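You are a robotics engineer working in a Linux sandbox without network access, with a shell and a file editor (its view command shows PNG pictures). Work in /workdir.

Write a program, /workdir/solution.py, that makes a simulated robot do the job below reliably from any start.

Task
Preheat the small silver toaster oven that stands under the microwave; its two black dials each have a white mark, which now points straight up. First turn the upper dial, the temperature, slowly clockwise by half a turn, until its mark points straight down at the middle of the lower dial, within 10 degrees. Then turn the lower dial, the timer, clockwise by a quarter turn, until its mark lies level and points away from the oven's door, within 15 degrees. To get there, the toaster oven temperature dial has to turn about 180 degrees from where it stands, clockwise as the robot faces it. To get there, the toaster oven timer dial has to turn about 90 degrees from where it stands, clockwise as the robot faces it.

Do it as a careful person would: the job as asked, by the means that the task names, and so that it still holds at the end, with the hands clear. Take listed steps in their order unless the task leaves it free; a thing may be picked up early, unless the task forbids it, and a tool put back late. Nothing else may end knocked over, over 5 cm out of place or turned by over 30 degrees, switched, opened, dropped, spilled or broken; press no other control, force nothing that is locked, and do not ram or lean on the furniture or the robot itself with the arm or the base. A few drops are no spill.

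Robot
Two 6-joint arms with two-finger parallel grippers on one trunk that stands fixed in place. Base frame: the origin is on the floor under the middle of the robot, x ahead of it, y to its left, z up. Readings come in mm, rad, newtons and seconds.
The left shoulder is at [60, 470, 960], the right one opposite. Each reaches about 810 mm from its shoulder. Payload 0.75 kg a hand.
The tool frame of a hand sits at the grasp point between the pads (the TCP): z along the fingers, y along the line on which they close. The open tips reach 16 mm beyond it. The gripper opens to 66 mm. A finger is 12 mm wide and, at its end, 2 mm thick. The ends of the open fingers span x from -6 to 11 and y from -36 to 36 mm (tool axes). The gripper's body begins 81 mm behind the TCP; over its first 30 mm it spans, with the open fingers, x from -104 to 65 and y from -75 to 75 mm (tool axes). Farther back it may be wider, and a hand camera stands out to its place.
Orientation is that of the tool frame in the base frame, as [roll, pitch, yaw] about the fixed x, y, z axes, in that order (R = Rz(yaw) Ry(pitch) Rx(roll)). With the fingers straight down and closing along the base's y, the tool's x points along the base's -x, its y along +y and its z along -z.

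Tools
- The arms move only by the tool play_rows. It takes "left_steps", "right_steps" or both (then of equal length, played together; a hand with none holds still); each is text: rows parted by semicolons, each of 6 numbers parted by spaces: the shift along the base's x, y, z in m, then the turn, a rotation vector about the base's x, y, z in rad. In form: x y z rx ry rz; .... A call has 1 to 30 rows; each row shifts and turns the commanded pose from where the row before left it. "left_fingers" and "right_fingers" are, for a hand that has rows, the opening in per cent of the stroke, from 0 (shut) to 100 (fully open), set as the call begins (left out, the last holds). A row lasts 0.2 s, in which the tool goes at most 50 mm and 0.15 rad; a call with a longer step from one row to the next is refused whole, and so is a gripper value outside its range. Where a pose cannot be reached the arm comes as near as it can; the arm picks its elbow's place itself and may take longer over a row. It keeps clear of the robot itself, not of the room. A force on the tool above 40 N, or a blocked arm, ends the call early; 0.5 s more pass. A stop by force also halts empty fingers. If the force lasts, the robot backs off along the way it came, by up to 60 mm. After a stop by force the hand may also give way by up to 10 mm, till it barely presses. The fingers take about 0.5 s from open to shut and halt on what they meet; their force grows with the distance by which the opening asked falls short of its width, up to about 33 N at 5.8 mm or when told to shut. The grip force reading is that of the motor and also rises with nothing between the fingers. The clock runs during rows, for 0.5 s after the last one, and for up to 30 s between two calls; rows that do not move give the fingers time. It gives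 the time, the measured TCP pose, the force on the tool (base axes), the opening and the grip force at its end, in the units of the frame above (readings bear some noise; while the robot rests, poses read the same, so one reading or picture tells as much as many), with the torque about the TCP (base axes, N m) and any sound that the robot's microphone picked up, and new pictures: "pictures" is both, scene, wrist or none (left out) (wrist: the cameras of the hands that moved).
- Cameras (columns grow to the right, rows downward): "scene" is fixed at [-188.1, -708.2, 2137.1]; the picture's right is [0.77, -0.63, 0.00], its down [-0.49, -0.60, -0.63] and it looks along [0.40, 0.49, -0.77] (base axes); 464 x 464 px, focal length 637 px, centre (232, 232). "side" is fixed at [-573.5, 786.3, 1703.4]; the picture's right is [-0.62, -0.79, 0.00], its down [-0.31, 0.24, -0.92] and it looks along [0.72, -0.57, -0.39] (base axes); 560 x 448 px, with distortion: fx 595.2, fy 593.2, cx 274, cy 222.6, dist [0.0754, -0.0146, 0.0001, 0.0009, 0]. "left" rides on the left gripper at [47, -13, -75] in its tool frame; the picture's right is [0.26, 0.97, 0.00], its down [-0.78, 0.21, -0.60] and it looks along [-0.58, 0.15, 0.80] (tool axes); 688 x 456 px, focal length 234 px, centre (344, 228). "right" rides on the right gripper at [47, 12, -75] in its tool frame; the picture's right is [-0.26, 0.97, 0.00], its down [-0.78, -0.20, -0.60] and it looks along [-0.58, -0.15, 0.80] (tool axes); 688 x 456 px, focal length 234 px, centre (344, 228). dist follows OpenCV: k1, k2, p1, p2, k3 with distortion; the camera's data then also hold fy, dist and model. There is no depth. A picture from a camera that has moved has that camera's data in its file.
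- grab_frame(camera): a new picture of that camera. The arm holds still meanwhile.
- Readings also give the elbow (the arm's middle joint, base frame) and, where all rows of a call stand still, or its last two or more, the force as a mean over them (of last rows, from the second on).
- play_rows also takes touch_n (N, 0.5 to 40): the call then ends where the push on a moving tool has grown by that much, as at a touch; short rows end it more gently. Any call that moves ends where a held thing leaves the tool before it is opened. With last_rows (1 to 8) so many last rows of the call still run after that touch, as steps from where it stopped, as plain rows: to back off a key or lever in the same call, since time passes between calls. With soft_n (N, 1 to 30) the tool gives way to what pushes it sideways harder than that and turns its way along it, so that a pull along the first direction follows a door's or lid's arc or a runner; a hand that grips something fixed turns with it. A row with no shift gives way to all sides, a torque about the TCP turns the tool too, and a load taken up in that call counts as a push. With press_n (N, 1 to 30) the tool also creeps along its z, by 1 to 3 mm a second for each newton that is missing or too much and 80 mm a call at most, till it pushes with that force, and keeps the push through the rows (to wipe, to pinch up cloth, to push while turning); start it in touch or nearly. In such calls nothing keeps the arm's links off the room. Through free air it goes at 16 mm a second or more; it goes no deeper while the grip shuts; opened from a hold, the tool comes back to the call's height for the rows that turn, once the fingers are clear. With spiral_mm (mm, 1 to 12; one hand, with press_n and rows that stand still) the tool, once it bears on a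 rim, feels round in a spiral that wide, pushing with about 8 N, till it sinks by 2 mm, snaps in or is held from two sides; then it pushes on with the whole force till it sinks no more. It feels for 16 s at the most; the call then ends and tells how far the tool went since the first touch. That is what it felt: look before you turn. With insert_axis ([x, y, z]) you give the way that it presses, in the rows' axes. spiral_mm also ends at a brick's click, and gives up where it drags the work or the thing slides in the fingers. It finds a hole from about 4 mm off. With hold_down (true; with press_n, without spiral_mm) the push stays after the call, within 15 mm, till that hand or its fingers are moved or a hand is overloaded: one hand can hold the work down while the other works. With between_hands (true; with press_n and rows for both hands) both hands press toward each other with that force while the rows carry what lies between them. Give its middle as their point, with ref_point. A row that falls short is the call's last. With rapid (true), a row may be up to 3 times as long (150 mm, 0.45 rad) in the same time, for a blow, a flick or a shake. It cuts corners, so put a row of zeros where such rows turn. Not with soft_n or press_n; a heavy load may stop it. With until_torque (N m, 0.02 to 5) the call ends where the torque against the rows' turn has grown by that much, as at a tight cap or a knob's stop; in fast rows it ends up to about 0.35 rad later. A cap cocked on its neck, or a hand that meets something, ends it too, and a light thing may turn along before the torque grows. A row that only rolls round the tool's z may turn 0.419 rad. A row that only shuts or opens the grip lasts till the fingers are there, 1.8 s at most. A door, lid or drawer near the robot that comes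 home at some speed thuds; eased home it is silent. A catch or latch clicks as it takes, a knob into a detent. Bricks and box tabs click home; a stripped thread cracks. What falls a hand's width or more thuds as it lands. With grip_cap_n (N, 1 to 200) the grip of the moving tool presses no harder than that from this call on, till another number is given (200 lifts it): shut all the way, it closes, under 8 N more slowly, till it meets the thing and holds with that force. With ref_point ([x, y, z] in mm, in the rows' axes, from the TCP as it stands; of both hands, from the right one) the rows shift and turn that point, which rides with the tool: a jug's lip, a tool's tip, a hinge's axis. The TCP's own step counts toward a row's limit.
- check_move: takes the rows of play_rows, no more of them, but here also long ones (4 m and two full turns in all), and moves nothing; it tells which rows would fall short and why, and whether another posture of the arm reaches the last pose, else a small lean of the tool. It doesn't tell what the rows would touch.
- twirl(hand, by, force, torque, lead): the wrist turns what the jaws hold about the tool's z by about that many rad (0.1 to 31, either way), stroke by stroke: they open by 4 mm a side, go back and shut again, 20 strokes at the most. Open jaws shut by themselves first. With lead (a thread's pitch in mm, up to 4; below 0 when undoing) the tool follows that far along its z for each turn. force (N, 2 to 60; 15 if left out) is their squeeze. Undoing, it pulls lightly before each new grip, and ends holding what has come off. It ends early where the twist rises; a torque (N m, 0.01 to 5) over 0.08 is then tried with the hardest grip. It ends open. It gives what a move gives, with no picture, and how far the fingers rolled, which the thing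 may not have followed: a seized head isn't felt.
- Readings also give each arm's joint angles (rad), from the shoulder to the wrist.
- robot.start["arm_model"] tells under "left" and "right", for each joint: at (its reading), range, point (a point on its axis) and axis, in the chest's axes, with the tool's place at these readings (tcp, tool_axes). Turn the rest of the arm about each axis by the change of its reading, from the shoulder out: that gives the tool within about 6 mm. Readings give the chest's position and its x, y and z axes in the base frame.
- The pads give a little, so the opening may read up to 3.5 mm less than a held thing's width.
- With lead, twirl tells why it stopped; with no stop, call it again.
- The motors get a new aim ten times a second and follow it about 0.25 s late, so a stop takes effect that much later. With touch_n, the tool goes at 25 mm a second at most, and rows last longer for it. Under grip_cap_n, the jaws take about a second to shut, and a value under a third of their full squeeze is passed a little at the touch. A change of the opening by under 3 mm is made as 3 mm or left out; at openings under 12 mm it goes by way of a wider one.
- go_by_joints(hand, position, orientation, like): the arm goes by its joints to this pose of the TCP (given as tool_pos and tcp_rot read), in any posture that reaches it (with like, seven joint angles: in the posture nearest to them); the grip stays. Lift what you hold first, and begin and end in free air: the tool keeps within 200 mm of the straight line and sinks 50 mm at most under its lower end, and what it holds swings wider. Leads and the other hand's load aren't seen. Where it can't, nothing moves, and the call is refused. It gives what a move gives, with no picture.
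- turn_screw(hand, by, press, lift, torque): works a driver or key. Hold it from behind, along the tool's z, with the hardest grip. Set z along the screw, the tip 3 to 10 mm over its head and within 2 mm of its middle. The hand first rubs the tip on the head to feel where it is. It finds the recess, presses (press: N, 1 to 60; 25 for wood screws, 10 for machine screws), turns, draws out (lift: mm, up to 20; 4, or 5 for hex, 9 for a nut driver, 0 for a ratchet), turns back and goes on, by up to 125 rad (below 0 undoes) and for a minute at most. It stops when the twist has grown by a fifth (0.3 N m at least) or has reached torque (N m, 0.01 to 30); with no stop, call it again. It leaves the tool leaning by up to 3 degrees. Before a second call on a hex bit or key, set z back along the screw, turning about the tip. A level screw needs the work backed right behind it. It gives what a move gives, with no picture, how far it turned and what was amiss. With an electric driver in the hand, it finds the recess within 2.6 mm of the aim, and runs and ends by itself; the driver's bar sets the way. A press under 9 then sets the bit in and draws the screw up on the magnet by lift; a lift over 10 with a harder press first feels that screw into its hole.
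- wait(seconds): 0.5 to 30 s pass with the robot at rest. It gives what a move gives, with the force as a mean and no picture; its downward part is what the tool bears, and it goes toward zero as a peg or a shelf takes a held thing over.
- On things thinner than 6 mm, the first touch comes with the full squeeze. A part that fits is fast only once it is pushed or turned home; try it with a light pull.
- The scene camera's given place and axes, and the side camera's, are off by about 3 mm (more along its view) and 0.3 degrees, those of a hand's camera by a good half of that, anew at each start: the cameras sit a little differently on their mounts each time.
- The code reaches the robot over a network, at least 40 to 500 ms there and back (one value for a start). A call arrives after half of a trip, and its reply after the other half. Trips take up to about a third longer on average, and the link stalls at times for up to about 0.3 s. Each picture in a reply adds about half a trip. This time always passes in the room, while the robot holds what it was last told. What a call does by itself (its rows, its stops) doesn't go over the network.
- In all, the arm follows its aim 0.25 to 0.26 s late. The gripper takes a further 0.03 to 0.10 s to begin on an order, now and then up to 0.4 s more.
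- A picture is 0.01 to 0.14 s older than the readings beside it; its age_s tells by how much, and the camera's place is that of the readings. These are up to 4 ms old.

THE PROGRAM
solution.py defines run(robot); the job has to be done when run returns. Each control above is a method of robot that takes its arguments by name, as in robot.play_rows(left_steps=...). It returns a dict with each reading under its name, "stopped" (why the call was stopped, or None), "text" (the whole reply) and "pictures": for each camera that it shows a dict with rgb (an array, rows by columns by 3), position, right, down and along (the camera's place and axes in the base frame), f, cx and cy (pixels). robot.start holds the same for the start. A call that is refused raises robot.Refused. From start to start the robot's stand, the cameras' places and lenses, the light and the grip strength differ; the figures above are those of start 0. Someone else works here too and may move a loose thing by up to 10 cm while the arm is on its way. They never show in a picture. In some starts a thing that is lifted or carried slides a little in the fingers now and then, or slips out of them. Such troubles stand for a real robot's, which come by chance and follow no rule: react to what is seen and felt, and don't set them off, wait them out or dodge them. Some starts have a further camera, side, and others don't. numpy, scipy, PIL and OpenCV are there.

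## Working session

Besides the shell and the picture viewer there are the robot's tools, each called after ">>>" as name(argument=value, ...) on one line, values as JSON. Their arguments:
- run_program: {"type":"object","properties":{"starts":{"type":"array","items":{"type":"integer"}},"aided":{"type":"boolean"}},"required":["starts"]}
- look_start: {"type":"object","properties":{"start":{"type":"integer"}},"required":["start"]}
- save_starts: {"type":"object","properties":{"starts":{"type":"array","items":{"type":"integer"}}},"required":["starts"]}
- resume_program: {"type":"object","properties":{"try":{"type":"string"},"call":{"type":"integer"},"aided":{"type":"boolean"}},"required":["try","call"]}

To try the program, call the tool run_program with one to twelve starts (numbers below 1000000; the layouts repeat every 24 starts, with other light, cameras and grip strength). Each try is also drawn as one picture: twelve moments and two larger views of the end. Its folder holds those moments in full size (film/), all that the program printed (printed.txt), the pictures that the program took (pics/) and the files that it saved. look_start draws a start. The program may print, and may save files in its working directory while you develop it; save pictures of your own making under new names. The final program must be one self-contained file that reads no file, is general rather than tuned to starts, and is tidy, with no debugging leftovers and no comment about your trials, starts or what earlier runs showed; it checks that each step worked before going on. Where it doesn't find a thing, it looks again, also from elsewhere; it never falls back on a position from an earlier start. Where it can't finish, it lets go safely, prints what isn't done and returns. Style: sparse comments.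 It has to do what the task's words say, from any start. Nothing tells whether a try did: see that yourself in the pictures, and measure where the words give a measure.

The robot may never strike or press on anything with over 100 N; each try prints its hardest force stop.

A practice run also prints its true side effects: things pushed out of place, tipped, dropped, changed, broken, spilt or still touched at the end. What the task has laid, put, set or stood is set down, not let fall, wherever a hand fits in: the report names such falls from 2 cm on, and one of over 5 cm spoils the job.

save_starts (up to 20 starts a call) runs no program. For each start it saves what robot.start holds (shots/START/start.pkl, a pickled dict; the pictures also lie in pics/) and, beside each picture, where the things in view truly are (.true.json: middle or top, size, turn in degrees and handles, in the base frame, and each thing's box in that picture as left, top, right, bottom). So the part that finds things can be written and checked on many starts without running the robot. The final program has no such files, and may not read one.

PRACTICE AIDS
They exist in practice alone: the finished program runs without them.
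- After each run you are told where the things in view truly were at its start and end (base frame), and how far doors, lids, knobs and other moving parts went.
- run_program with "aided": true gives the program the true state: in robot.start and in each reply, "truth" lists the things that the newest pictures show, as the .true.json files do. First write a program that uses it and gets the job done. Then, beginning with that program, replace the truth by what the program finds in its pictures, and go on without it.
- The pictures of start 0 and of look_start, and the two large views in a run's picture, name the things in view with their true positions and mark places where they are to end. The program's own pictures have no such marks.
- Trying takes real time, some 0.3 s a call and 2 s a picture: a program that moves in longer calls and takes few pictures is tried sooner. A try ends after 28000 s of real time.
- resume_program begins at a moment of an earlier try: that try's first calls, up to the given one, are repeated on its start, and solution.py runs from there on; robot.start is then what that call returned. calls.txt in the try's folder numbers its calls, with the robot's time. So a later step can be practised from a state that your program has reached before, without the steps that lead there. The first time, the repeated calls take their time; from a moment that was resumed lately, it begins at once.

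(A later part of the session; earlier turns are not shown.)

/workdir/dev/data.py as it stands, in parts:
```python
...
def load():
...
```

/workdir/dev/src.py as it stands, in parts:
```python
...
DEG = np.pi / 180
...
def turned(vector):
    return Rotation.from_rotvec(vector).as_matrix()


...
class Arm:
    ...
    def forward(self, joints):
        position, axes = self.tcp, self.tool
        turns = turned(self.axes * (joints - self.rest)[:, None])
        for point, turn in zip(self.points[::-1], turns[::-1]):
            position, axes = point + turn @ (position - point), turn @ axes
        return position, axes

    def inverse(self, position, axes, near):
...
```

View /workdir/runs/005_start0/film.png

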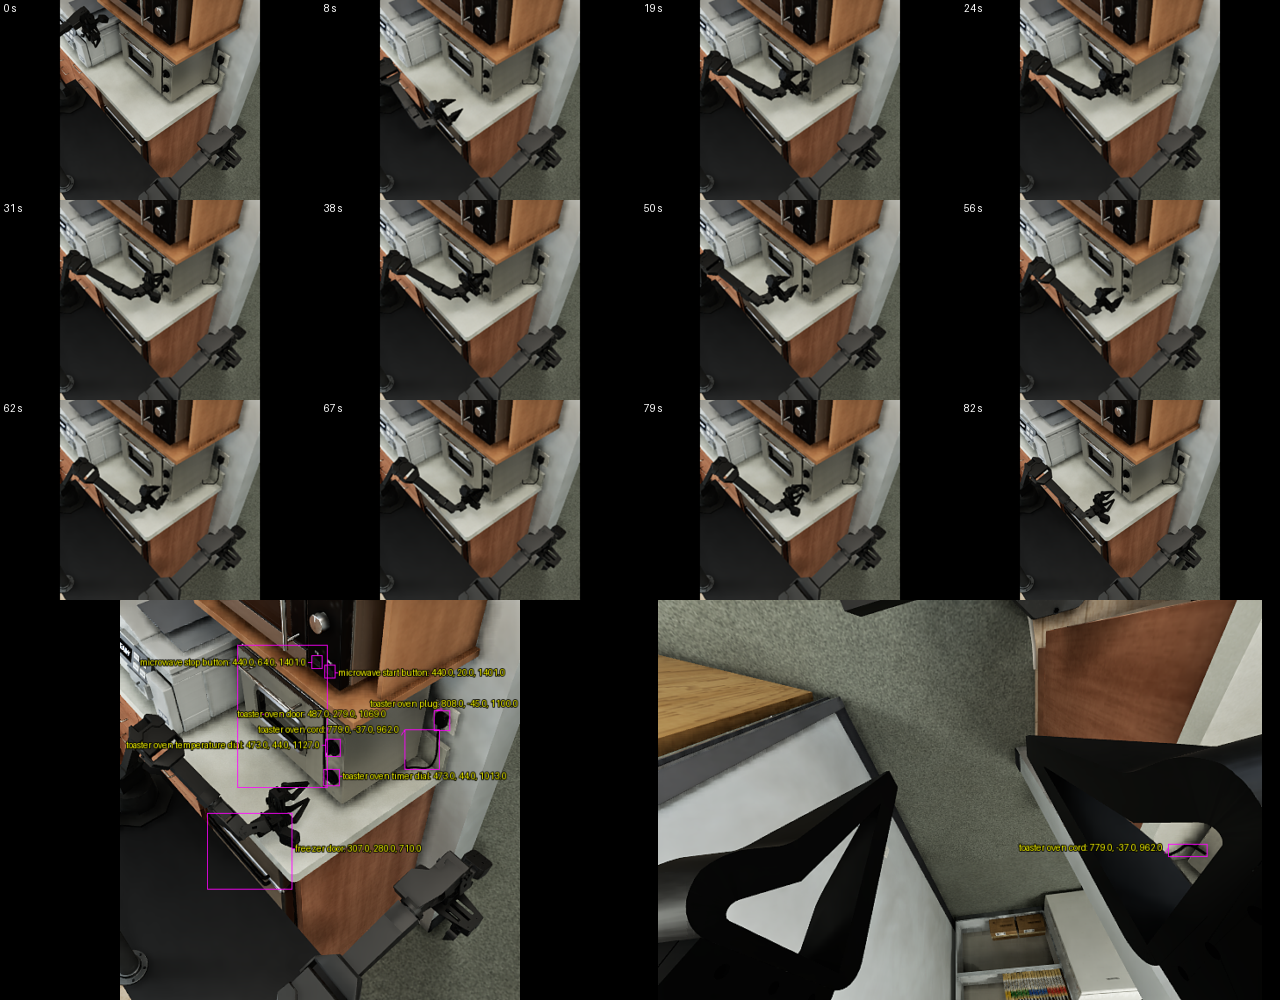

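View /workdir/pics/a.png

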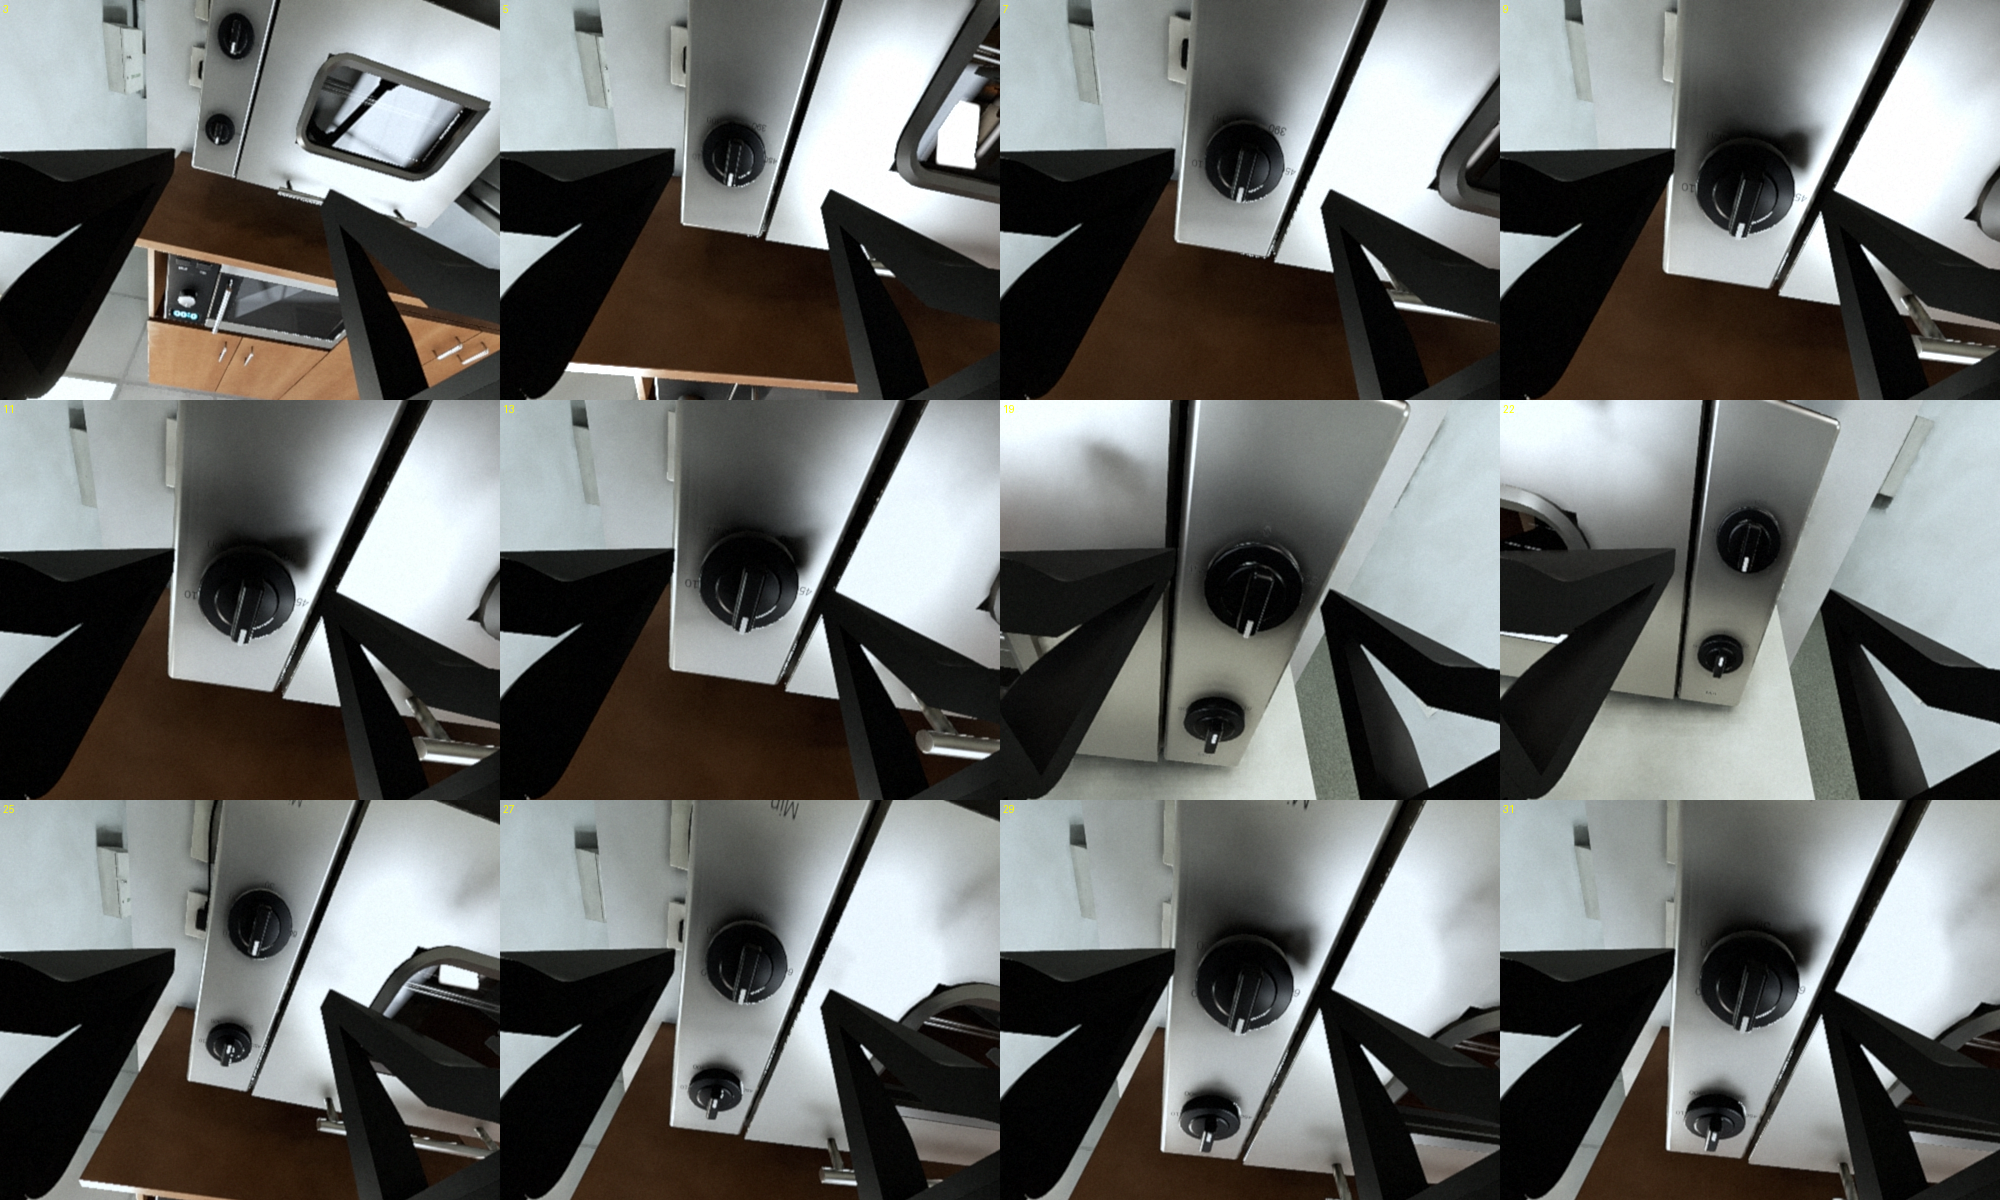

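```bash
cd /workdir && cat dev/src.py
```

```text
"""Preheat the toaster oven: temperature dial by half a turn, then timer dial by a quarter turn.

The arm's readings are off by centimetres and degrees, so the hand is steered by its own camera:
a model of the two dials is fitted to each picture. Lengths are in mm, angles in rad.
"""
from dataclasses import dataclass, replace

import cv2
import numpy as np
from scipy.ndimage import map_coordinates, maximum_filter
from scipy.optimize import least_squares
from scipy.spatial.transform import Rotation

DEG = np.pi / 180
X, Y, Z = np.eye(3)

# Panel frame: origin on the face of the upper dial's skirt, x into the oven, z up.
# A dial is a round skirt with a raised bar, which bears the mark at one end.
UPPER, LOWER = 0, 1
NAMES = ("temperature dial", "timer dial")
TARGETS = (180 * DEG, 90 * DEG)
TOLERANCES = (10 * DEG, 15 * DEG)
SPACING = 114.0
SKIRT_RADIUS, SKIRT_HEIGHT = 22.3, 10.0
BAR_HEIGHT = 15.0
MARK_FROM, MARK_TO, MARK_HALF_WIDTH = 5.6, 15.0, 1.26

# With its camera below the fingers, the left wrist has the travel for a clockwise half turn.
HAND = "left"
FACING = np.column_stack([-Z, Y, X])
GRIP_DISTANCE = 20.5  # from the TCP to the skirt; the fingertips reach 16 beyond the TCP
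HELD_OPENING = (3.0, 13.0)
TURN_PER_ROW = 3 * DEG
SLACK = np.array([0.12, 1.05, 0, 0.45, 0.15, 0.22, 0.2]) * DEG  # half of each joint's dead band
SAG = np.array([0, 1.4, 0, 0, 0.55, 0, 0]) * DEG
MIN_ELBOW = 48 * DEG  # a straighter arm reads its own friction as a large force
STILL = np.zeros(6)


class Failed(Exception):
    pass


def turned(vector):
    return Rotation.from_rotvec(vector).as_matrix()


def rotvec(matrix):
    return Rotation.from_matrix(matrix).as_rotvec()


# ---------------------------------------------------------------- seeing

@dataclass
class Panel:
    origin: np.ndarray
    axes: np.ndarray
    angles: np.ndarray  # of the marks, clockwise from straight up
    seen: tuple = (False, False)

    def to_base(self, points):
        return self.origin + points @ self.axes.T


def middle(dial):
    return -SPACING * dial * Z


def radial(angle):
    return np.stack([np.zeros_like(angle), -np.sin(angle), np.cos(angle)], -1)


def on_bar(dial, angle, along, across):
    return (middle(dial) - BAR_HEIGHT * X + along[..., None] * radial(angle)
            + across[..., None] * radial(angle + np.pi / 2))


class View:
    def __init__(self, picture):
        self.picture = picture
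        self.position = np.asarray(picture["position"], float)
        self.axes = np.array([picture["right"], picture["down"], picture["along"]], float)
        self.grey = np.asarray(picture["rgb"], np.float32).mean(2)
        self.log = np.log(cv2.GaussianBlur(self.grey, (0, 0), 0.6) + 12)

    def project(self, points):
        p = (points - self.position) @ self.axes.T
        centre = np.array([self.picture["cx"], self.picture["cy"]]) - 0.5
        return centre + self.picture["f"] * p[..., :2] / np.maximum(p[..., 2:], 1.0)

    @staticmethod
    def sample(image, pixels):
        return map_coordinates(image, [pixels[..., 1], pixels[..., 0]], order=1, cval=np.nan)

    def shade(self, points):
        return self.sample(self.log, self.project(points))


RIM = np.arange(48) * np.pi / 24


def rim_points(view, panel, dial, grow=0.0):
    """The skirt's outline: its foot on the side towards the camera, its face elsewhere."""
    eye = (view.position - panel.origin) @ panel.axes - middle(dial)
    foot = radial(RIM) @ eye > SKIRT_RADIUS
    points = middle(dial) + (SKIRT_RADIUS + grow) * radial(RIM) + SKIRT_HEIGHT * np.outer(foot, X)
    return points, foot


def mark_points(dial, angle):
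    """Points on the mark's edges, and their tangents with the bright side on the left."""
    side = np.linspace(MARK_FROM + 1.3, MARK_TO - 1.3, 8)
    end = np.array([-0.5, 0, 0.5])
    along = np.r_[side, side, [MARK_FROM] * 3, [MARK_TO] * 3]
    across = np.r_[[MARK_HALF_WIDTH] * 8, [-MARK_HALF_WIDTH] * 8, end, end]
    heading = np.repeat([0, np.pi, np.pi / 2, -np.pi / 2], [8, 8, 3, 3])
    return on_bar(dial, angle, along, across), radial(angle + heading)


def find_edges(view, panel, points, tangents, reach):
    """The nearby dark-to-bright edge for each model point: pixel, normal and weight."""
    pixels = view.project(panel.to_base(points))
    along = view.project(panel.to_base(points + 0.5 * tangents)) - pixels
    length = np.linalg.norm(along, axis=1) + 1e-9
    along /= length[:, None]
    normal = np.column_stack([along[:, 1], -along[:, 0]])
    reach = max(1.5, 2 * reach * np.median(length))
    steps = np.arange(-reach - 1, reach + 1.01, 0.25)
    line = pixels[:, None] + normal[:, None] * steps[:, None]
    profile = np.mean([view.sample(view.grey, line + s * along[:, None]) for s in (-0.7, 0, 0.7)], 0)
    profile[np.isnan(profile).any(1)] = 0
    rise = profile[:, 6:] - profile[:, :-6]
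    contrast = rise / ((profile[:, 6:] + profile[:, :-6]) / 2 + 15)
    peak = (rise[:, 1:-1] >= rise[:, :-2]) & (rise[:, 1:-1] > rise[:, 2:])
    contrast, steps = np.where(peak, contrast[:, 1:-1], 0), steps[4:-4]
    best = np.argmax(contrast * (1 - 0.5 * (steps / (reach + 1)) ** 2), 1)
    rows = np.arange(len(best))
    a, b, c = (rise[rows, best + i] for i in range(3))
    offset = steps[best] + 0.25 * np.clip(0.5 * (a - c) / np.minimum(a - 2 * b + c, -1e-6), -1, 1)
    return pixels + normal * offset[:, None], normal, np.clip((contrast[rows, best] - 0.08) / 0.35, 0, 1)


def centre_on_skirts(view, panel, reach):
    """Shift the model to where its outlines part dark skirts from the brighter panel."""
    inner, outer = (panel.to_base(np.vstack([rim_points(view, panel, d, grow)[0][::2]
                                             for d in (UPPER, LOWER)])) for grow in (-2.0, 2.0))
    steps = np.arange(-reach, reach + 0.1, 1.5)
    sideways = np.stack(np.meshgrid([0], steps, steps), -1).reshape(-1, 3)
    ray = panel.to_base(middle(0.5)) - view.position
    shifts = np.vstack([sideways + share * ray for share in (-0.04, -0.02, 0, 0.02, 0.04)])
    contrast = view.shade(outer + shifts[:, None]) - view.shade(inner + shifts[:, None])
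    score = np.tanh(np.nan_to_num(contrast) / 0.8).sum(1)
    return replace(panel, origin=panel.origin + shifts[np.argmax(score)])


def scan_mark(view, panel, dial, spread):
    """The angle at which the bar shows a white stripe between darker flanks, or None."""
    angles = panel.angles[dial] + np.arange(-spread, spread, 2 * DEG)
    along, across = np.meshgrid(np.linspace(MARK_FROM + 1.5, MARK_TO - 1.5, 6),
                                [-2.8, -0.6, 0, 0.6, 2.8], indexing="ij")
    shade = np.nan_to_num(view.shade(panel.to_base(on_bar(dial, angles[:, None, None], along, across))))
    stripe = shade[..., 1:4].mean(-1) - np.maximum(shade[..., 0], shade[..., 4])
    score = np.sort(stripe, 1)[:, :5].mean(1)
    return angles[np.argmax(score)] if score.max() > 0.12 else None


def fit_edges(view, panel, marked, reach, prior, tilt):
    """One robust fit to the edges within reach; also each dial's share of outline and mark found."""
    rims = [rim_points(view, panel, d) for d in (UPPER, LOWER)]

    def model(angles):
        return np.vstack([points for points, _ in rims] + [mark_points(d, angles[d])[0] for d in marked])

    tangents = [radial(RIM + np.pi / 2)] * 2 + [mark_points(d, panel.angles[d])[1] for d in marked]
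    trust = np.concatenate([np.where(foot, 0.3, 1.0) for _, foot in rims] + [np.ones(22)] * len(marked))
    edges, normals, weights = find_edges(view, panel, model(panel.angles), np.vstack(tangents), reach)
    scale = 0.5 if reach < 1.5 else 1.2

    def moved(x):
        return Panel(panel.origin + x[:3], turned(x[3:6] * DEG) @ panel.axes, panel.angles + x[6:] * DEG)

    def misses(p):
        return ((view.project(p.to_base(model(p.angles))) - edges) * normals).sum(1)

    def residuals(x):
        p = moved(x)
        miss = misses(p)
        return np.r_[trust * weights * np.sign(miss) * np.sqrt(np.log1p((miss / scale) ** 2)),
                     (p.origin - prior.origin) / 30, rotvec(p.axes @ prior.axes.T) / tilt, x[6:] / 30]

    fitted = moved(least_squares(residuals, np.zeros(8), max_nfev=12).x)
    found = trust * (weights > 0.1) * (np.abs(misses(fitted)) < 1.0)
    parts = np.split(np.arange(len(found)), np.cumsum([len(t) for t in tangents])[:-1])
    shares = [found[part].sum() / trust[part].sum() for part in parts]
    return fitted, shares[:2], dict(zip(marked, shares[2:]))


def fit_panel(view, prior, spreads, tilt):
    """Refine the panel's pose and the marks' angles; spreads and tilt tell how unsure the prior is."""
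    panel = centre_on_skirts(view, prior, 12)
    for reach in (3.0, 2.0, 1.2):
        panel = fit_edges(view, panel, [], reach, prior, tilt)[0]
    scans = {d: scan_mark(view, panel, d, spreads[d]) for d in (UPPER, LOWER)}
    marked = [d for d in scans if scans[d] is not None]
    panel.angles = np.array([scans[d] if d in marked else prior.angles[d] for d in scans])
    for reach in (1.2, 0.9, 0.8):
        panel, outlines, marks = fit_edges(view, panel, marked, reach, prior, tilt)
    panel.seen = tuple(outlines[d] > 0.55 and marks.get(d, 0) > 0.6 for d in (UPPER, LOWER))
    panel.angles = np.where(panel.seen, panel.angles, prior.angles)
    return panel


def disc_pairs(view):
    """Guesses at the panel, best first: two dark discs of a dial's size, one above the other."""
    step = 3.0
    drop = round(SPACING / step)
    pairs = []
    for depth in np.geomspace(110, 700, 44):
        reach = np.arange(-int(min(1.4 * depth, 480) / step), int(min(1.4 * depth, 480) / step)) * step
        right, down = np.meshgrid(reach, reach)
        plane = view.position + np.stack([np.full_like(right, depth), -right, -down], -1)
        shade = cv2.remap(view.log, view.project(plane).astype(np.float32), None, cv2.INTER_LINEAR)

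        def ring(radius):
            offsets = np.rint(radius / step * radial(RIM[::3])[:, :0:-1]).astype(int)
            return np.array([np.roll(shade, offset, (0, 1)) for offset in offsets])

        inner = ring(18)
        contrast = np.sort(np.tanh(ring(28) - inner) * (inner > 2), 0)
        discs = contrast[1:10].mean(0)
        below = maximum_filter(discs, (5, 11))
        score = np.minimum(discs, np.roll(below, -drop, 0))[:-drop - 3]
        for i, j in np.argwhere((discs == maximum_filter(discs, 9))[:-drop - 3] & (score > 0.2)):
            window = np.s_[i + drop - 2:i + drop + 3, max(j - 5, 0):j + 6]
            upper, lower = plane[i, j], plane[window].reshape(-1, 3)[np.argmax(discs[window])]
            gap = upper - lower
            origin = view.position + (upper - view.position) * SPACING / np.linalg.norm(gap)
            pairs.append((discs[i, j] + below[i + drop, j], origin, np.arctan2(-gap[1], gap[2])))
    pairs.sort(key=lambda pair: -pair[0])
    return [(origin, turned(roll * X)) for _, origin, roll in pairs]


def find_panel(view, angles, spreads):
    for origin, axes in disc_pairs(view)[:12]:
        panel = fit_panel(view, Panel(origin, axes, angles), spreads, 4 * DEG)
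        if all(panel.seen):
            return panel
    return None


# ---------------------------------------------------------------- moving

class Arm:
    def __init__(self, robot):
        self.robot = robot
        self.state = robot.start
        self.slack = np.zeros(7)
        model = robot.start["arm_model"][HAND]
        chest, frame = np.array(robot.start["chest position"]), np.array(robot.start["chest axes"])
        self.rest, self.limits = np.array(model["at"]), np.array(model["range"])
        self.points, self.axes = chest + np.array(model["point"]) @ frame, np.array(model["axis"]) @ frame
        self.tcp = chest + np.array(model["tcp"]) @ frame
        self.tool = Rotation.from_matrix((np.array(model["tool_axes"]) @ frame).T).as_matrix()

    @property
    def joints(self):
        return np.array(self.state[HAND + "_joint angles"])

    @property
    def pose(self):
        return (np.array(self.state[HAND + "_tool_pos"]),
                Rotation.from_euler("xyz", self.state[HAND + "_tcp_rot"]).as_matrix())

    @property
    def opening(self):
        return self.state[HAND + "_opening"]

    def forward(self, joints):
        position, axes = self.tcp, self.tool
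        turns = turned(self.axes * (joints - self.rest)[:, None])
        for point, turn in zip(self.points[::-1], turns[::-1]):
            position, axes = point + turn @ (position - point), turn @ axes
        return position, axes

    def inverse(self, position, axes, near):
        def miss(joints):
            p, a = self.forward(joints)
            return np.r_[p - position, 200 * rotvec(a @ axes.T), 0.01 * (joints - near)]

        low, high = self.limits[:, 0] - 1e-3, self.limits[:, 1] + 1e-3
        result = least_squares(miss, np.clip(near, low + 5e-4, high - 5e-4), bounds=(low, high))
        if np.linalg.norm(result.fun) > 2:
            raise Failed("a pose is out of reach")
        return result.x

    def play(self, rows, **options):
        """Play rows of (shift, rotation vector); tells whether they ran to their end."""
        for first in range(0, len(rows), 30):
            text = ";".join(" ".join(f"{v:.6f}" for v in np.r_[row[:3] / 1000, row[3:]])
                            for row in rows[first:first + 30])
            self.state = self.robot.play_rows(**{HAND + "_steps": text}, **options)
            if self.state["stopped"]:
                self.slack = np.zeros(7)
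                return False
        return True

    def step(self, start, end):
        (p0, a0), (p1, a1) = self.forward(start - SAG), self.forward(end - SAG)
        return np.r_[p1 - p0, rotvec(a1 @ a0.T)]

    def move(self, position, axes, speed=20.0):
        """Go straight to a pose, first taking up the dead band of each joint that reverses."""
        here, facing = self.pose
        start = self.joints
        p, a = self.forward(start)
        shift, turn = position - here, rotvec(axes @ facing.T)
        if np.linalg.norm(turn) > 2.5:
            raise Failed("the hand would have to turn too far at once")
        late = self.inverse(p + 0.85 * shift, turned(0.85 * turn) @ a, start)
        goal = self.inverse(p + shift, turned(turn) @ a, late)
        slack = np.where(np.abs(goal - late) > 0.01 * DEG, np.sign(goal - late) * SLACK, self.slack)
        rows = [self.step(start + self.slack, start + slack) / 2] * 2
        way = self.step(start + slack, goal + slack)
        count = int(max(np.linalg.norm(way[:3]) / speed, np.linalg.norm(way[3:]) / 0.12)) + 2
        self.slack = slack
        return self.play(rows + [way / count] * count + [STILL])

    def roll(self, angle, per_row):
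        axis = self.forward(self.joints + self.slack - SAG)[1][:, 2]
        count = int(abs(angle) / per_row) + 1
        self.slack[6] = np.sign(angle * self.axes[6] @ self.tool[:, 2]) * SLACK[6]
        return self.play([np.r_[0, 0, 0, axis * angle / count]] * count + [STILL])

    def fingers(self, percent):
        return self.play([STILL] * 5, **{HAND + "_fingers": percent})

    def view(self):
        return View(self.robot.grab_frame(camera=HAND)["pictures"][HAND])


# ---------------------------------------------------------------- the job

class Job:
    def __init__(self, robot):
        self.arm = Arm(robot)
        self.panel = None
        self.lean = np.eye(3)
        self.spreads = [15 * DEG, 15 * DEG]
        self.done = []

    def search(self):
        """Look for the dials from places that lie no farther ahead than the hand's rest."""
        ahead, side, height = self.arm.pose[0] - [20, 0, 0]
        if not self.arm.move(np.array([ahead, side / 2, height - 30]), FACING):
            raise Failed("the arm was stopped on its way")
        for y, z in ((0.1, -110), (-0.05, -70), (0.2, -110), (0.35, -70), (0.1, 0), (0.55, -30)):
            if not self.arm.move(np.array([ahead, y * side, height + z]), FACING):
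                raise Failed("the arm was stopped on its way")
            self.panel = find_panel(self.arm.view(), np.zeros(2), self.spreads)
            if self.panel:
                return
        raise Failed("the dials were not found")

    def look(self, dial):
        view = self.arm.view()
        panel = fit_panel(view, self.panel, self.spreads, 1.5 * DEG)
        if not panel.seen[dial]:
            panel = find_panel(view, self.panel.angles, self.spreads)
        if panel:
            self.panel = panel
            self.spreads = [15 * DEG if seen else spread for seen, spread in zip(panel.seen, self.spreads)]
        return panel is not None

    def pose_at(self, dial, distance, roll, aside=(0, 0)):
        position = self.panel.to_base(middle(dial) + [-GRIP_DISTANCE - distance, *aside])
        axes = self.panel.axes @ self.lean @ turned(roll * X) @ FACING
        return position + GRIP_DISTANCE / 2 * (self.panel.axes[:, 0] - axes[:, 2]), axes

    def choose_lean(self, dial):
        """Swing the wrist a little towards the shoulder where the arm would be nearly straight."""
        towards = np.sign(self.panel.origin[1] - self.arm.points[1][1])
        for angle in np.arange(0, 8.5) * DEG:
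            self.lean = turned(towards * angle * Z)
            try:
                if self.arm.inverse(*self.pose_at(dial, 0, 0), self.arm.joints)[3] > MIN_ELBOW:
                    return
            except Failed:
                continue

    def offset(self, dial):
        """Where the grip on the bar lies from the hand: shift and turn, in the hand's axes."""
        position, axes = self.pose_at(dial, 0, self.panel.angles[dial])
        here, facing = self.arm.pose
        return (position - here) @ facing, rotvec(facing.T @ axes)

    def back_off(self, distance):
        self.arm.fingers(100)
        here, facing = self.arm.pose
        return self.arm.move(here - distance * facing[:, 2], facing, speed=10)

    def reach(self, dial):
        """Bring the open fingers round the bar, looking after each step."""
        for distance in (70, 30):
            if self.offset(dial)[0][2] > distance - 10:
                if not (self.arm.move(*self.pose_at(dial, distance, self.panel.angles[dial])) and self.look(dial)):
                    return False
        for _ in range(7):
            shift, turn = self.offset(dial)
            print("   offset", shift.round(1), (turn / DEG).round(1))
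            if np.abs(shift).max() < 1.5 and np.abs(turn).max() < 2 * DEG:
                return True
            if not (self.arm.move(*self.pose_at(dial, 0, self.panel.angles[dial]), speed=6) and self.look(dial)):
                return False
        return np.abs(self.offset(dial)[0]).max() < 3

    def stroke(self, dial):
        """Grip the bar, turn it slowly to its target and let go."""
        angle = TARGETS[dial] - self.panel.angles[dial] + self.offset(dial)[1][2]
        if self.arm.fingers(0) and HELD_OPENING[0] < self.arm.opening < HELD_OPENING[1]:
            before = self.arm.joints[6]
            self.arm.roll(angle, TURN_PER_ROW)
            self.panel.angles[dial] += np.sign(angle) * abs(self.arm.joints[6] - before)
        self.spreads[dial] = np.pi
        self.arm.fingers(100)

    def set_dial(self, dial):
        self.choose_lean(dial)
        for _ in range(4):
            if not self.reach(dial):
                raise Failed("lost")
            self.stroke(dial)
            if not self.look(dial):
                raise Failed("lost")
            print(NAMES[dial], (self.panel.angles / DEG).round(1))
            if abs(self.panel.angles[dial] - TARGETS[dial]) < 0.4 * TOLERANCES[dial]:
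                break
        self.back_off(70)
        self.look(dial)
        print(NAMES[dial], (self.panel.angles / DEG).round(1), self.panel.seen)


def run(robot):
    job = Job(robot)
    job.search()
    job.set_dial(UPPER)
    job.arm.roll(-job.panel.angles[UPPER], 0.25)
    job.set_dial(LOWER)
```

```bash
cd /workdir && cat dev/hook.py && ls . dev runs && cat runs/005_start1/printed.txt
```

```text
_run = run
def run(robot):
    import pickle, traceback
    log = []
    class Spy:
        start = robot.start
        Refused = robot.Refused
        def __getattr__(self, name):
            f = getattr(robot, name)
            def call(**kw):
                o = f(**kw)
                log.append((name, kw, dict(o)))
                if name != "grab_frame":
                    F = np.array(o["left_wrist_force"])
                    extra = [l for l in o["text"].splitlines() if not l.startswith(("left", "right", "chest", "time", "truth"))]
                    print(f"  [{len(log)}] t={o['time']} rows={kw.get('left_steps','').count(';')+1} p={o['left_tool_pos']} F={F} |{np.linalg.norm(F):.0f}| T={o['left_torque']} op={o['left_opening']} g={o['left_finger_force']} el={np.degrees(o['left_joint angles'][3]):.0f} {o['stopped'] or ''} {str(extra)[:200] if extra else ''}")
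                elif "truth" in o:
                    print("      true", [t["now"] for t in o["truth"] if "toaster" in t["name"] and "dial" in t["name"]])
                return o
            return call
    try:
        _run(Spy())
    except Exception:
        print(traceback.format_exc())
    pickle.dump((dict(robot.start), log), open("log.pkl", "wb"))
.:
dev
pics
runs
shots
solution.py
start0

dev:
an1.py
an2.py
data.py
fits.pkl
fits2.pkl
hook.py
kin.py
mont.py
rect.py
src.py
t1.py
t2.py
t3.py
t4.py
vis.py

runs:
003_start0
004_start0
004_start1
004_start2
004_start3
004_start4
004_start5
005_start0
005_start1
  [1] t=4.5 rows=18 p=[284.3, 234.6, 1126.3] F=[ 2.2 -0.4  7.1] |7| T=[0.07, 0.35, -0.28] op=66.0 g=0.1 el=134  
  [2] t=8.5 rows=15 p=[280.5, 46.1, 1048.3] F=[ 0.7 16.   1.2] |16| T=[-0.04, 0.09, -0.45] op=66.0 g=0.1 el=100  
      true [0.0, 0.0]
  [4] t=14.8 rows=15 p=[488.6, 11.0, 1104.0] F=[-11.   19.8  -1.9] |23| T=[0.0, -0.2, 0.32] op=66.0 g=0.1 el=65  
      true [0.0, 0.0]
  [6] t=18.0 rows=6 p=[523.9, 3.9, 1114.0] F=[-13.5  22.8  -2.9] |27| T=[0.07, -0.14, 0.38] op=66.0 g=0.0 el=54  
      true [0.0, 0.0]
   offset [-2.6 -2.1 30.5] [ 0.2 -0.2 -0.8]
  [8] t=21.8 rows=10 p=[556.2, 2.9, 1114.0] F=[-16.   24.8  -3.5] |30| T=[0.08, -0.13, 0.2] op=66.0 g=0.1 el=45  
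      true [0.0, 0.0]
   offset [-3.6 -0.5 -0.9] [ 0.6 -0.5  1.4]
  [10] t=24.9 rows=5 p=[556.3, 1.7, 1111.5] F=[ 17.6 -28.1   0.7] |33| T=[-0.11, 0.15, 0.4] op=66.0 g=0.1 el=45  
      true [0.0, 0.0]
   offset [-6.3  1.1 -1. ] [ 0.2 -0.4  0. ]
  [12] t=28.0 rows=6 p=[555.5, 2.4, 1116.7] F=[  9.7 -17.4  -2.2] |20| T=[-0.04, 0.05, 0.36] op=66.0 g=0.0 el=46  
      true [0.0, 0.0]
   offset [-1.2  0.4  0. ] [-0.3  0.3 -0.8]
  [14] t=31.3 rows=5 p=[555.1, 2.3, 1117.8] F=[  8.1 -14.3   0.3] |16| T=[-0.08, -0.34, 0.47] op=8.9 g=29.8 el=46  
  [15] t=38.4 rows=30 p=[555.2, 4.4, 1120.6] F=[-6.7 12.4 -9.6] |17| T=[0.0, -0.15, -0.48] op=8.9 g=30.4 el=47  ['heard: click']
  [16] t=45.4 rows=30 p=[554.8, 2.6, 1123.1] F=[ 0.   8.2 -8.1] |12| T=[-0.07, 0.08, 0.64] op=8.9 g=30.1 el=46  ['heard: click']
  [17] t=46.6 rows=1 p=[554.9, 2.5, 1123.1] F=[-1.   7.6 -7.8] |11| T=[-0.07, 0.04, 0.32] op=8.9 g=29.8 el=46  
  [18] t=49.0 rows=5 p=[555.0, 4.0, 1125.0] F=[-2.2  6.  -5.2] |8| T=[-0.08, 0.1, -0.38] op=65.8 g=0.1 el=46  
      true [179.9, 0.0]
temperature dial [179.3   0.8]
  [20] t=51.8 rows=5 p=[554.5, 4.3, 1126.3] F=[-0.8  3.2 -3.3] |5| T=[-0.04, 0.1, -0.31] op=65.8 g=0.1 el=46  
  [21] t=55.1 rows=11 p=[483.9, 1.9, 1123.2] F=[ 12.7 -24.4   1.3] |28| T=[-0.08, 0.23, -0.37] op=65.8 g=0.0 el=62  
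      true [179.9, 0.0]
temperature dial [177.9   1.7] (np.True_, np.True_)
  [23] t=59.8 rows=14 p=[482.9, 2.3, 1123.6] F=[  5.1 -13.3  -1.7] |14| T=[0.11, -0.13, 0.37] op=65.8 g=0.0 el=62  
  [24] t=62.9 rows=10 p=[478.0, 2.8, 1012.3] F=[ 2.8 -3.1  5.5] |7| T=[-0.03, 0.39, -0.29] op=65.8 g=0.1 el=74  
      true [179.9, 0.0]
  [26] t=66.2 rows=7 p=[526.7, 5.2, 1000.9] F=[-12.3  19.8   3. ] |24| T=[0.03, -0.27, 0.28] op=65.8 g=0.0 el=63  
      true [179.9, 0.0]
   offset [-2.1 -0.7 28.3] [-0.1 -0.4 -0.4]
  [28] t=70.0 rows=9 p=[554.5, 6.1, 1001.0] F=[-15.8  21.4   2.4] |27| T=[0.02, -0.27, 0.32] op=65.8 g=0.0 el=57  
      true [179.9, 0.0]
   offset [-2.3 -1.3  0.9] [ 0.7 -0.3  0.6]
  [30] t=72.9 rows=5 p=[555.4, 4.7, 1003.0] F=[  9.3 -19.   -3.8] |21| T=[-0.06, 0.02, 0.41] op=65.8 g=0.0 el=57  
      true [179.9, 0.0]
   offset [-0.4  0.5  0.1] [ 0.   0.2 -0.1]
  [32] t=76.0 rows=5 p=[555.3, 4.6, 1003.0] F=[ 6.4 -8.1 -0.4] |10| T=[0.03, -0.44, 0.11] op=8.9 g=30.1 el=57  
  [33] t=83.0 rows=30 p=[555.7, 7.2, 1005.8] F=[-0.9 -0.3 -3.6] |4| T=[-0.1, 0.07, -0.13] op=8.9 g=30.0 el=58  
  [34] t=84.2 rows=1 p=[555.7, 7.2, 1005.8] F=[-0.8 -1.6 -3.1] |4| T=[-0.04, -0.08, -0.01] op=8.9 g=30.3 el=58  
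  [35] t=86.6 rows=5 p=[555.6, 6.0, 1005.7] F=[ 10.4 -17.5  -3.7] |21| T=[0.0, -0.19, 0.34] op=66.0 g=0.0 el=58  
      true [179.9, 88.9]
timer dial [178.7  87.5]
  [37] t=89.5 rows=5 p=[555.5, 6.1, 1005.7] F=[  8.3 -14.3  -2.3] |17| T=[0.04, -0.15, 0.28] op=66.0 g=0.2 el=58  
  [38] t=92.7 rows=11 p=[485.6, 3.3, 1000.4] F=[ 12.  -20.9  -5. ] |25| T=[0.07, 0.07, -0.46] op=66.0 g=0.1 el=72  
      true [179.9, 88.3]
timer dial [178.3  87.5] (np.True_, np.True_)
```

```bash
cd /workdir && cat > dev/t5.py <<'EOF'
import pickle, sys, numpy as np
sys.path.insert(0,'dev')
from src import *
start, log = pickle.load(open('runs/005_start1/log.pkl','rb'))
class R: pass
r=R(); r.start=start
arm=Arm(r)
st=log[11][2]
arm.state=st
p,a=arm.forward(arm.joints)
print(p,a, np.degrees(arm.joints))
for ang in range(-4,14,2):
    try:
        q=arm.inverse(p, turned(-ang*DEG*Z)@a, arm.joints)
        print(ang, np.degrees(q).round(1))
    except Failed as e: print(ang,e)
for i,(n,kw,o) in enumerate(log):
    if n!='grab_frame': print(i+1, np.degrees(o['left_tcp_rot']).round(1), Rotation.from_euler('xyz',o['left_tcp_rot']).as_matrix()[:,2].round(3))
EOF
python3 dev/t5.py; cat runs/005_start1/calls.txt | cut -c1-160 | head -8; ls runs/005_start1
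```

```text
[ 555.49261207    2.24132404 1116.48079582] [[-0.03152479 -0.00978411  0.99945508]
 [ 0.02045915  0.99973626  0.01043219]
 [-0.99929356  0.02077687 -0.0313163 ]] [ 57.81144153  45.32096159   0.          45.77932783 -88.52197935
  58.38439932  88.9230498 ]
-4 [ 58.5  49.8  -0.   37.3 -86.5  63.2  84.7]
-2 [ 58.2  47.4  -0.   41.9 -87.5  60.8  86.9]
0 [ 57.8  45.3   0.   45.8 -88.5  58.4  88.9]
2 [ 57.4  43.5  -0.   49.2 -89.6  56.   90.7]
4 [ 57.   41.8  -0.   52.3 -90.7  53.6  92.4]
6 [ 56.5  40.3   0.   55.  -91.9  51.1  94.1]
8 [ 56.1  38.9  -0.   57.5 -93.2  48.7  95.7]
10 [ 55.6  37.6  -0.   59.8 -94.6  46.3  97.3]
12 [ 55.   36.4   0.   62.  -96.1  43.9  98.9]
1 [180.   89.5 179.3] [ 1.    -0.012 -0.009]
2 [103.5  89.7 103.5] [ 1.    -0.001 -0.001]
4 [126.7  86.9 128.1] [ 0.999  0.026 -0.032]
6 [-179.4   87.5 -177.8] [ 0.999  0.028 -0.044]
8 [-162.1   87.6 -160.7] [ 0.999  0.024 -0.04 ]
10 [162.3  87.6 163.3] [ 0.999  0.017 -0.04 ]
12 [145.6  87.9 146.1] [ 0.999  0.009 -0.03 ]
14 [156.4  88.1 156.9] [ 1.     0.009 -0.03 ]
15 [92.  -0.2 90.3] [ 0.999  0.005 -0.035]
16 [156.5 -87.5  23.3] [ 0.999 -0.004 -0.04 ]
17 [157.8 -87.5  22. ] [ 0.999 -0.004 -0.041]
18 [169.6 -88.   10.6] [ 0.999  0.003 -0.034]
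20 [165.6 -88.   14.6] [ 0.999  0.004 -0.034]
21 [174.9 -88.    5.3] [ 0.999  0.002 -0.035]
23 [137.   86.8 137.2] [ 0.999  0.005 -0.041]
24 [178.   87.8 177.7] [ 0.999 -0.006 -0.039]
26 [173.   87.3 174.9] [ 0.998  0.034 -0.046]
28 [-179.9   87.7 -177.7] [ 0.998  0.039 -0.041]
30 [155.4  88.  157. ] [ 0.999  0.027 -0.032]
32 [153.4  87.8 154.9] [ 0.999  0.027 -0.034]
33 [91.7  1.9 91.6] [ 0.999  0.027 -0.03 ]
34 [91.7  1.8 91.6] [ 0.999  0.027 -0.03 ]
35 [91.7  1.4 91.2] [ 0.999  0.02  -0.029]
37 [91.7  1.4 91.2] [ 0.999  0.02  -0.029]
38 [92.   1.1 91.1] [ 0.999  0.019 -0.035]
1 4.5 s play_rows
2 8.5 s play_rows
3 9.0 s grab_frame
4 14.8 s play_rows
5 15.3 s grab_frame
6 18.0 s play_rows
7 18.5 s grab_frame
8 21.8 s play_rows
calls.txt
film
film.png
log.pkl
pics
printed.txt
solution.py
```

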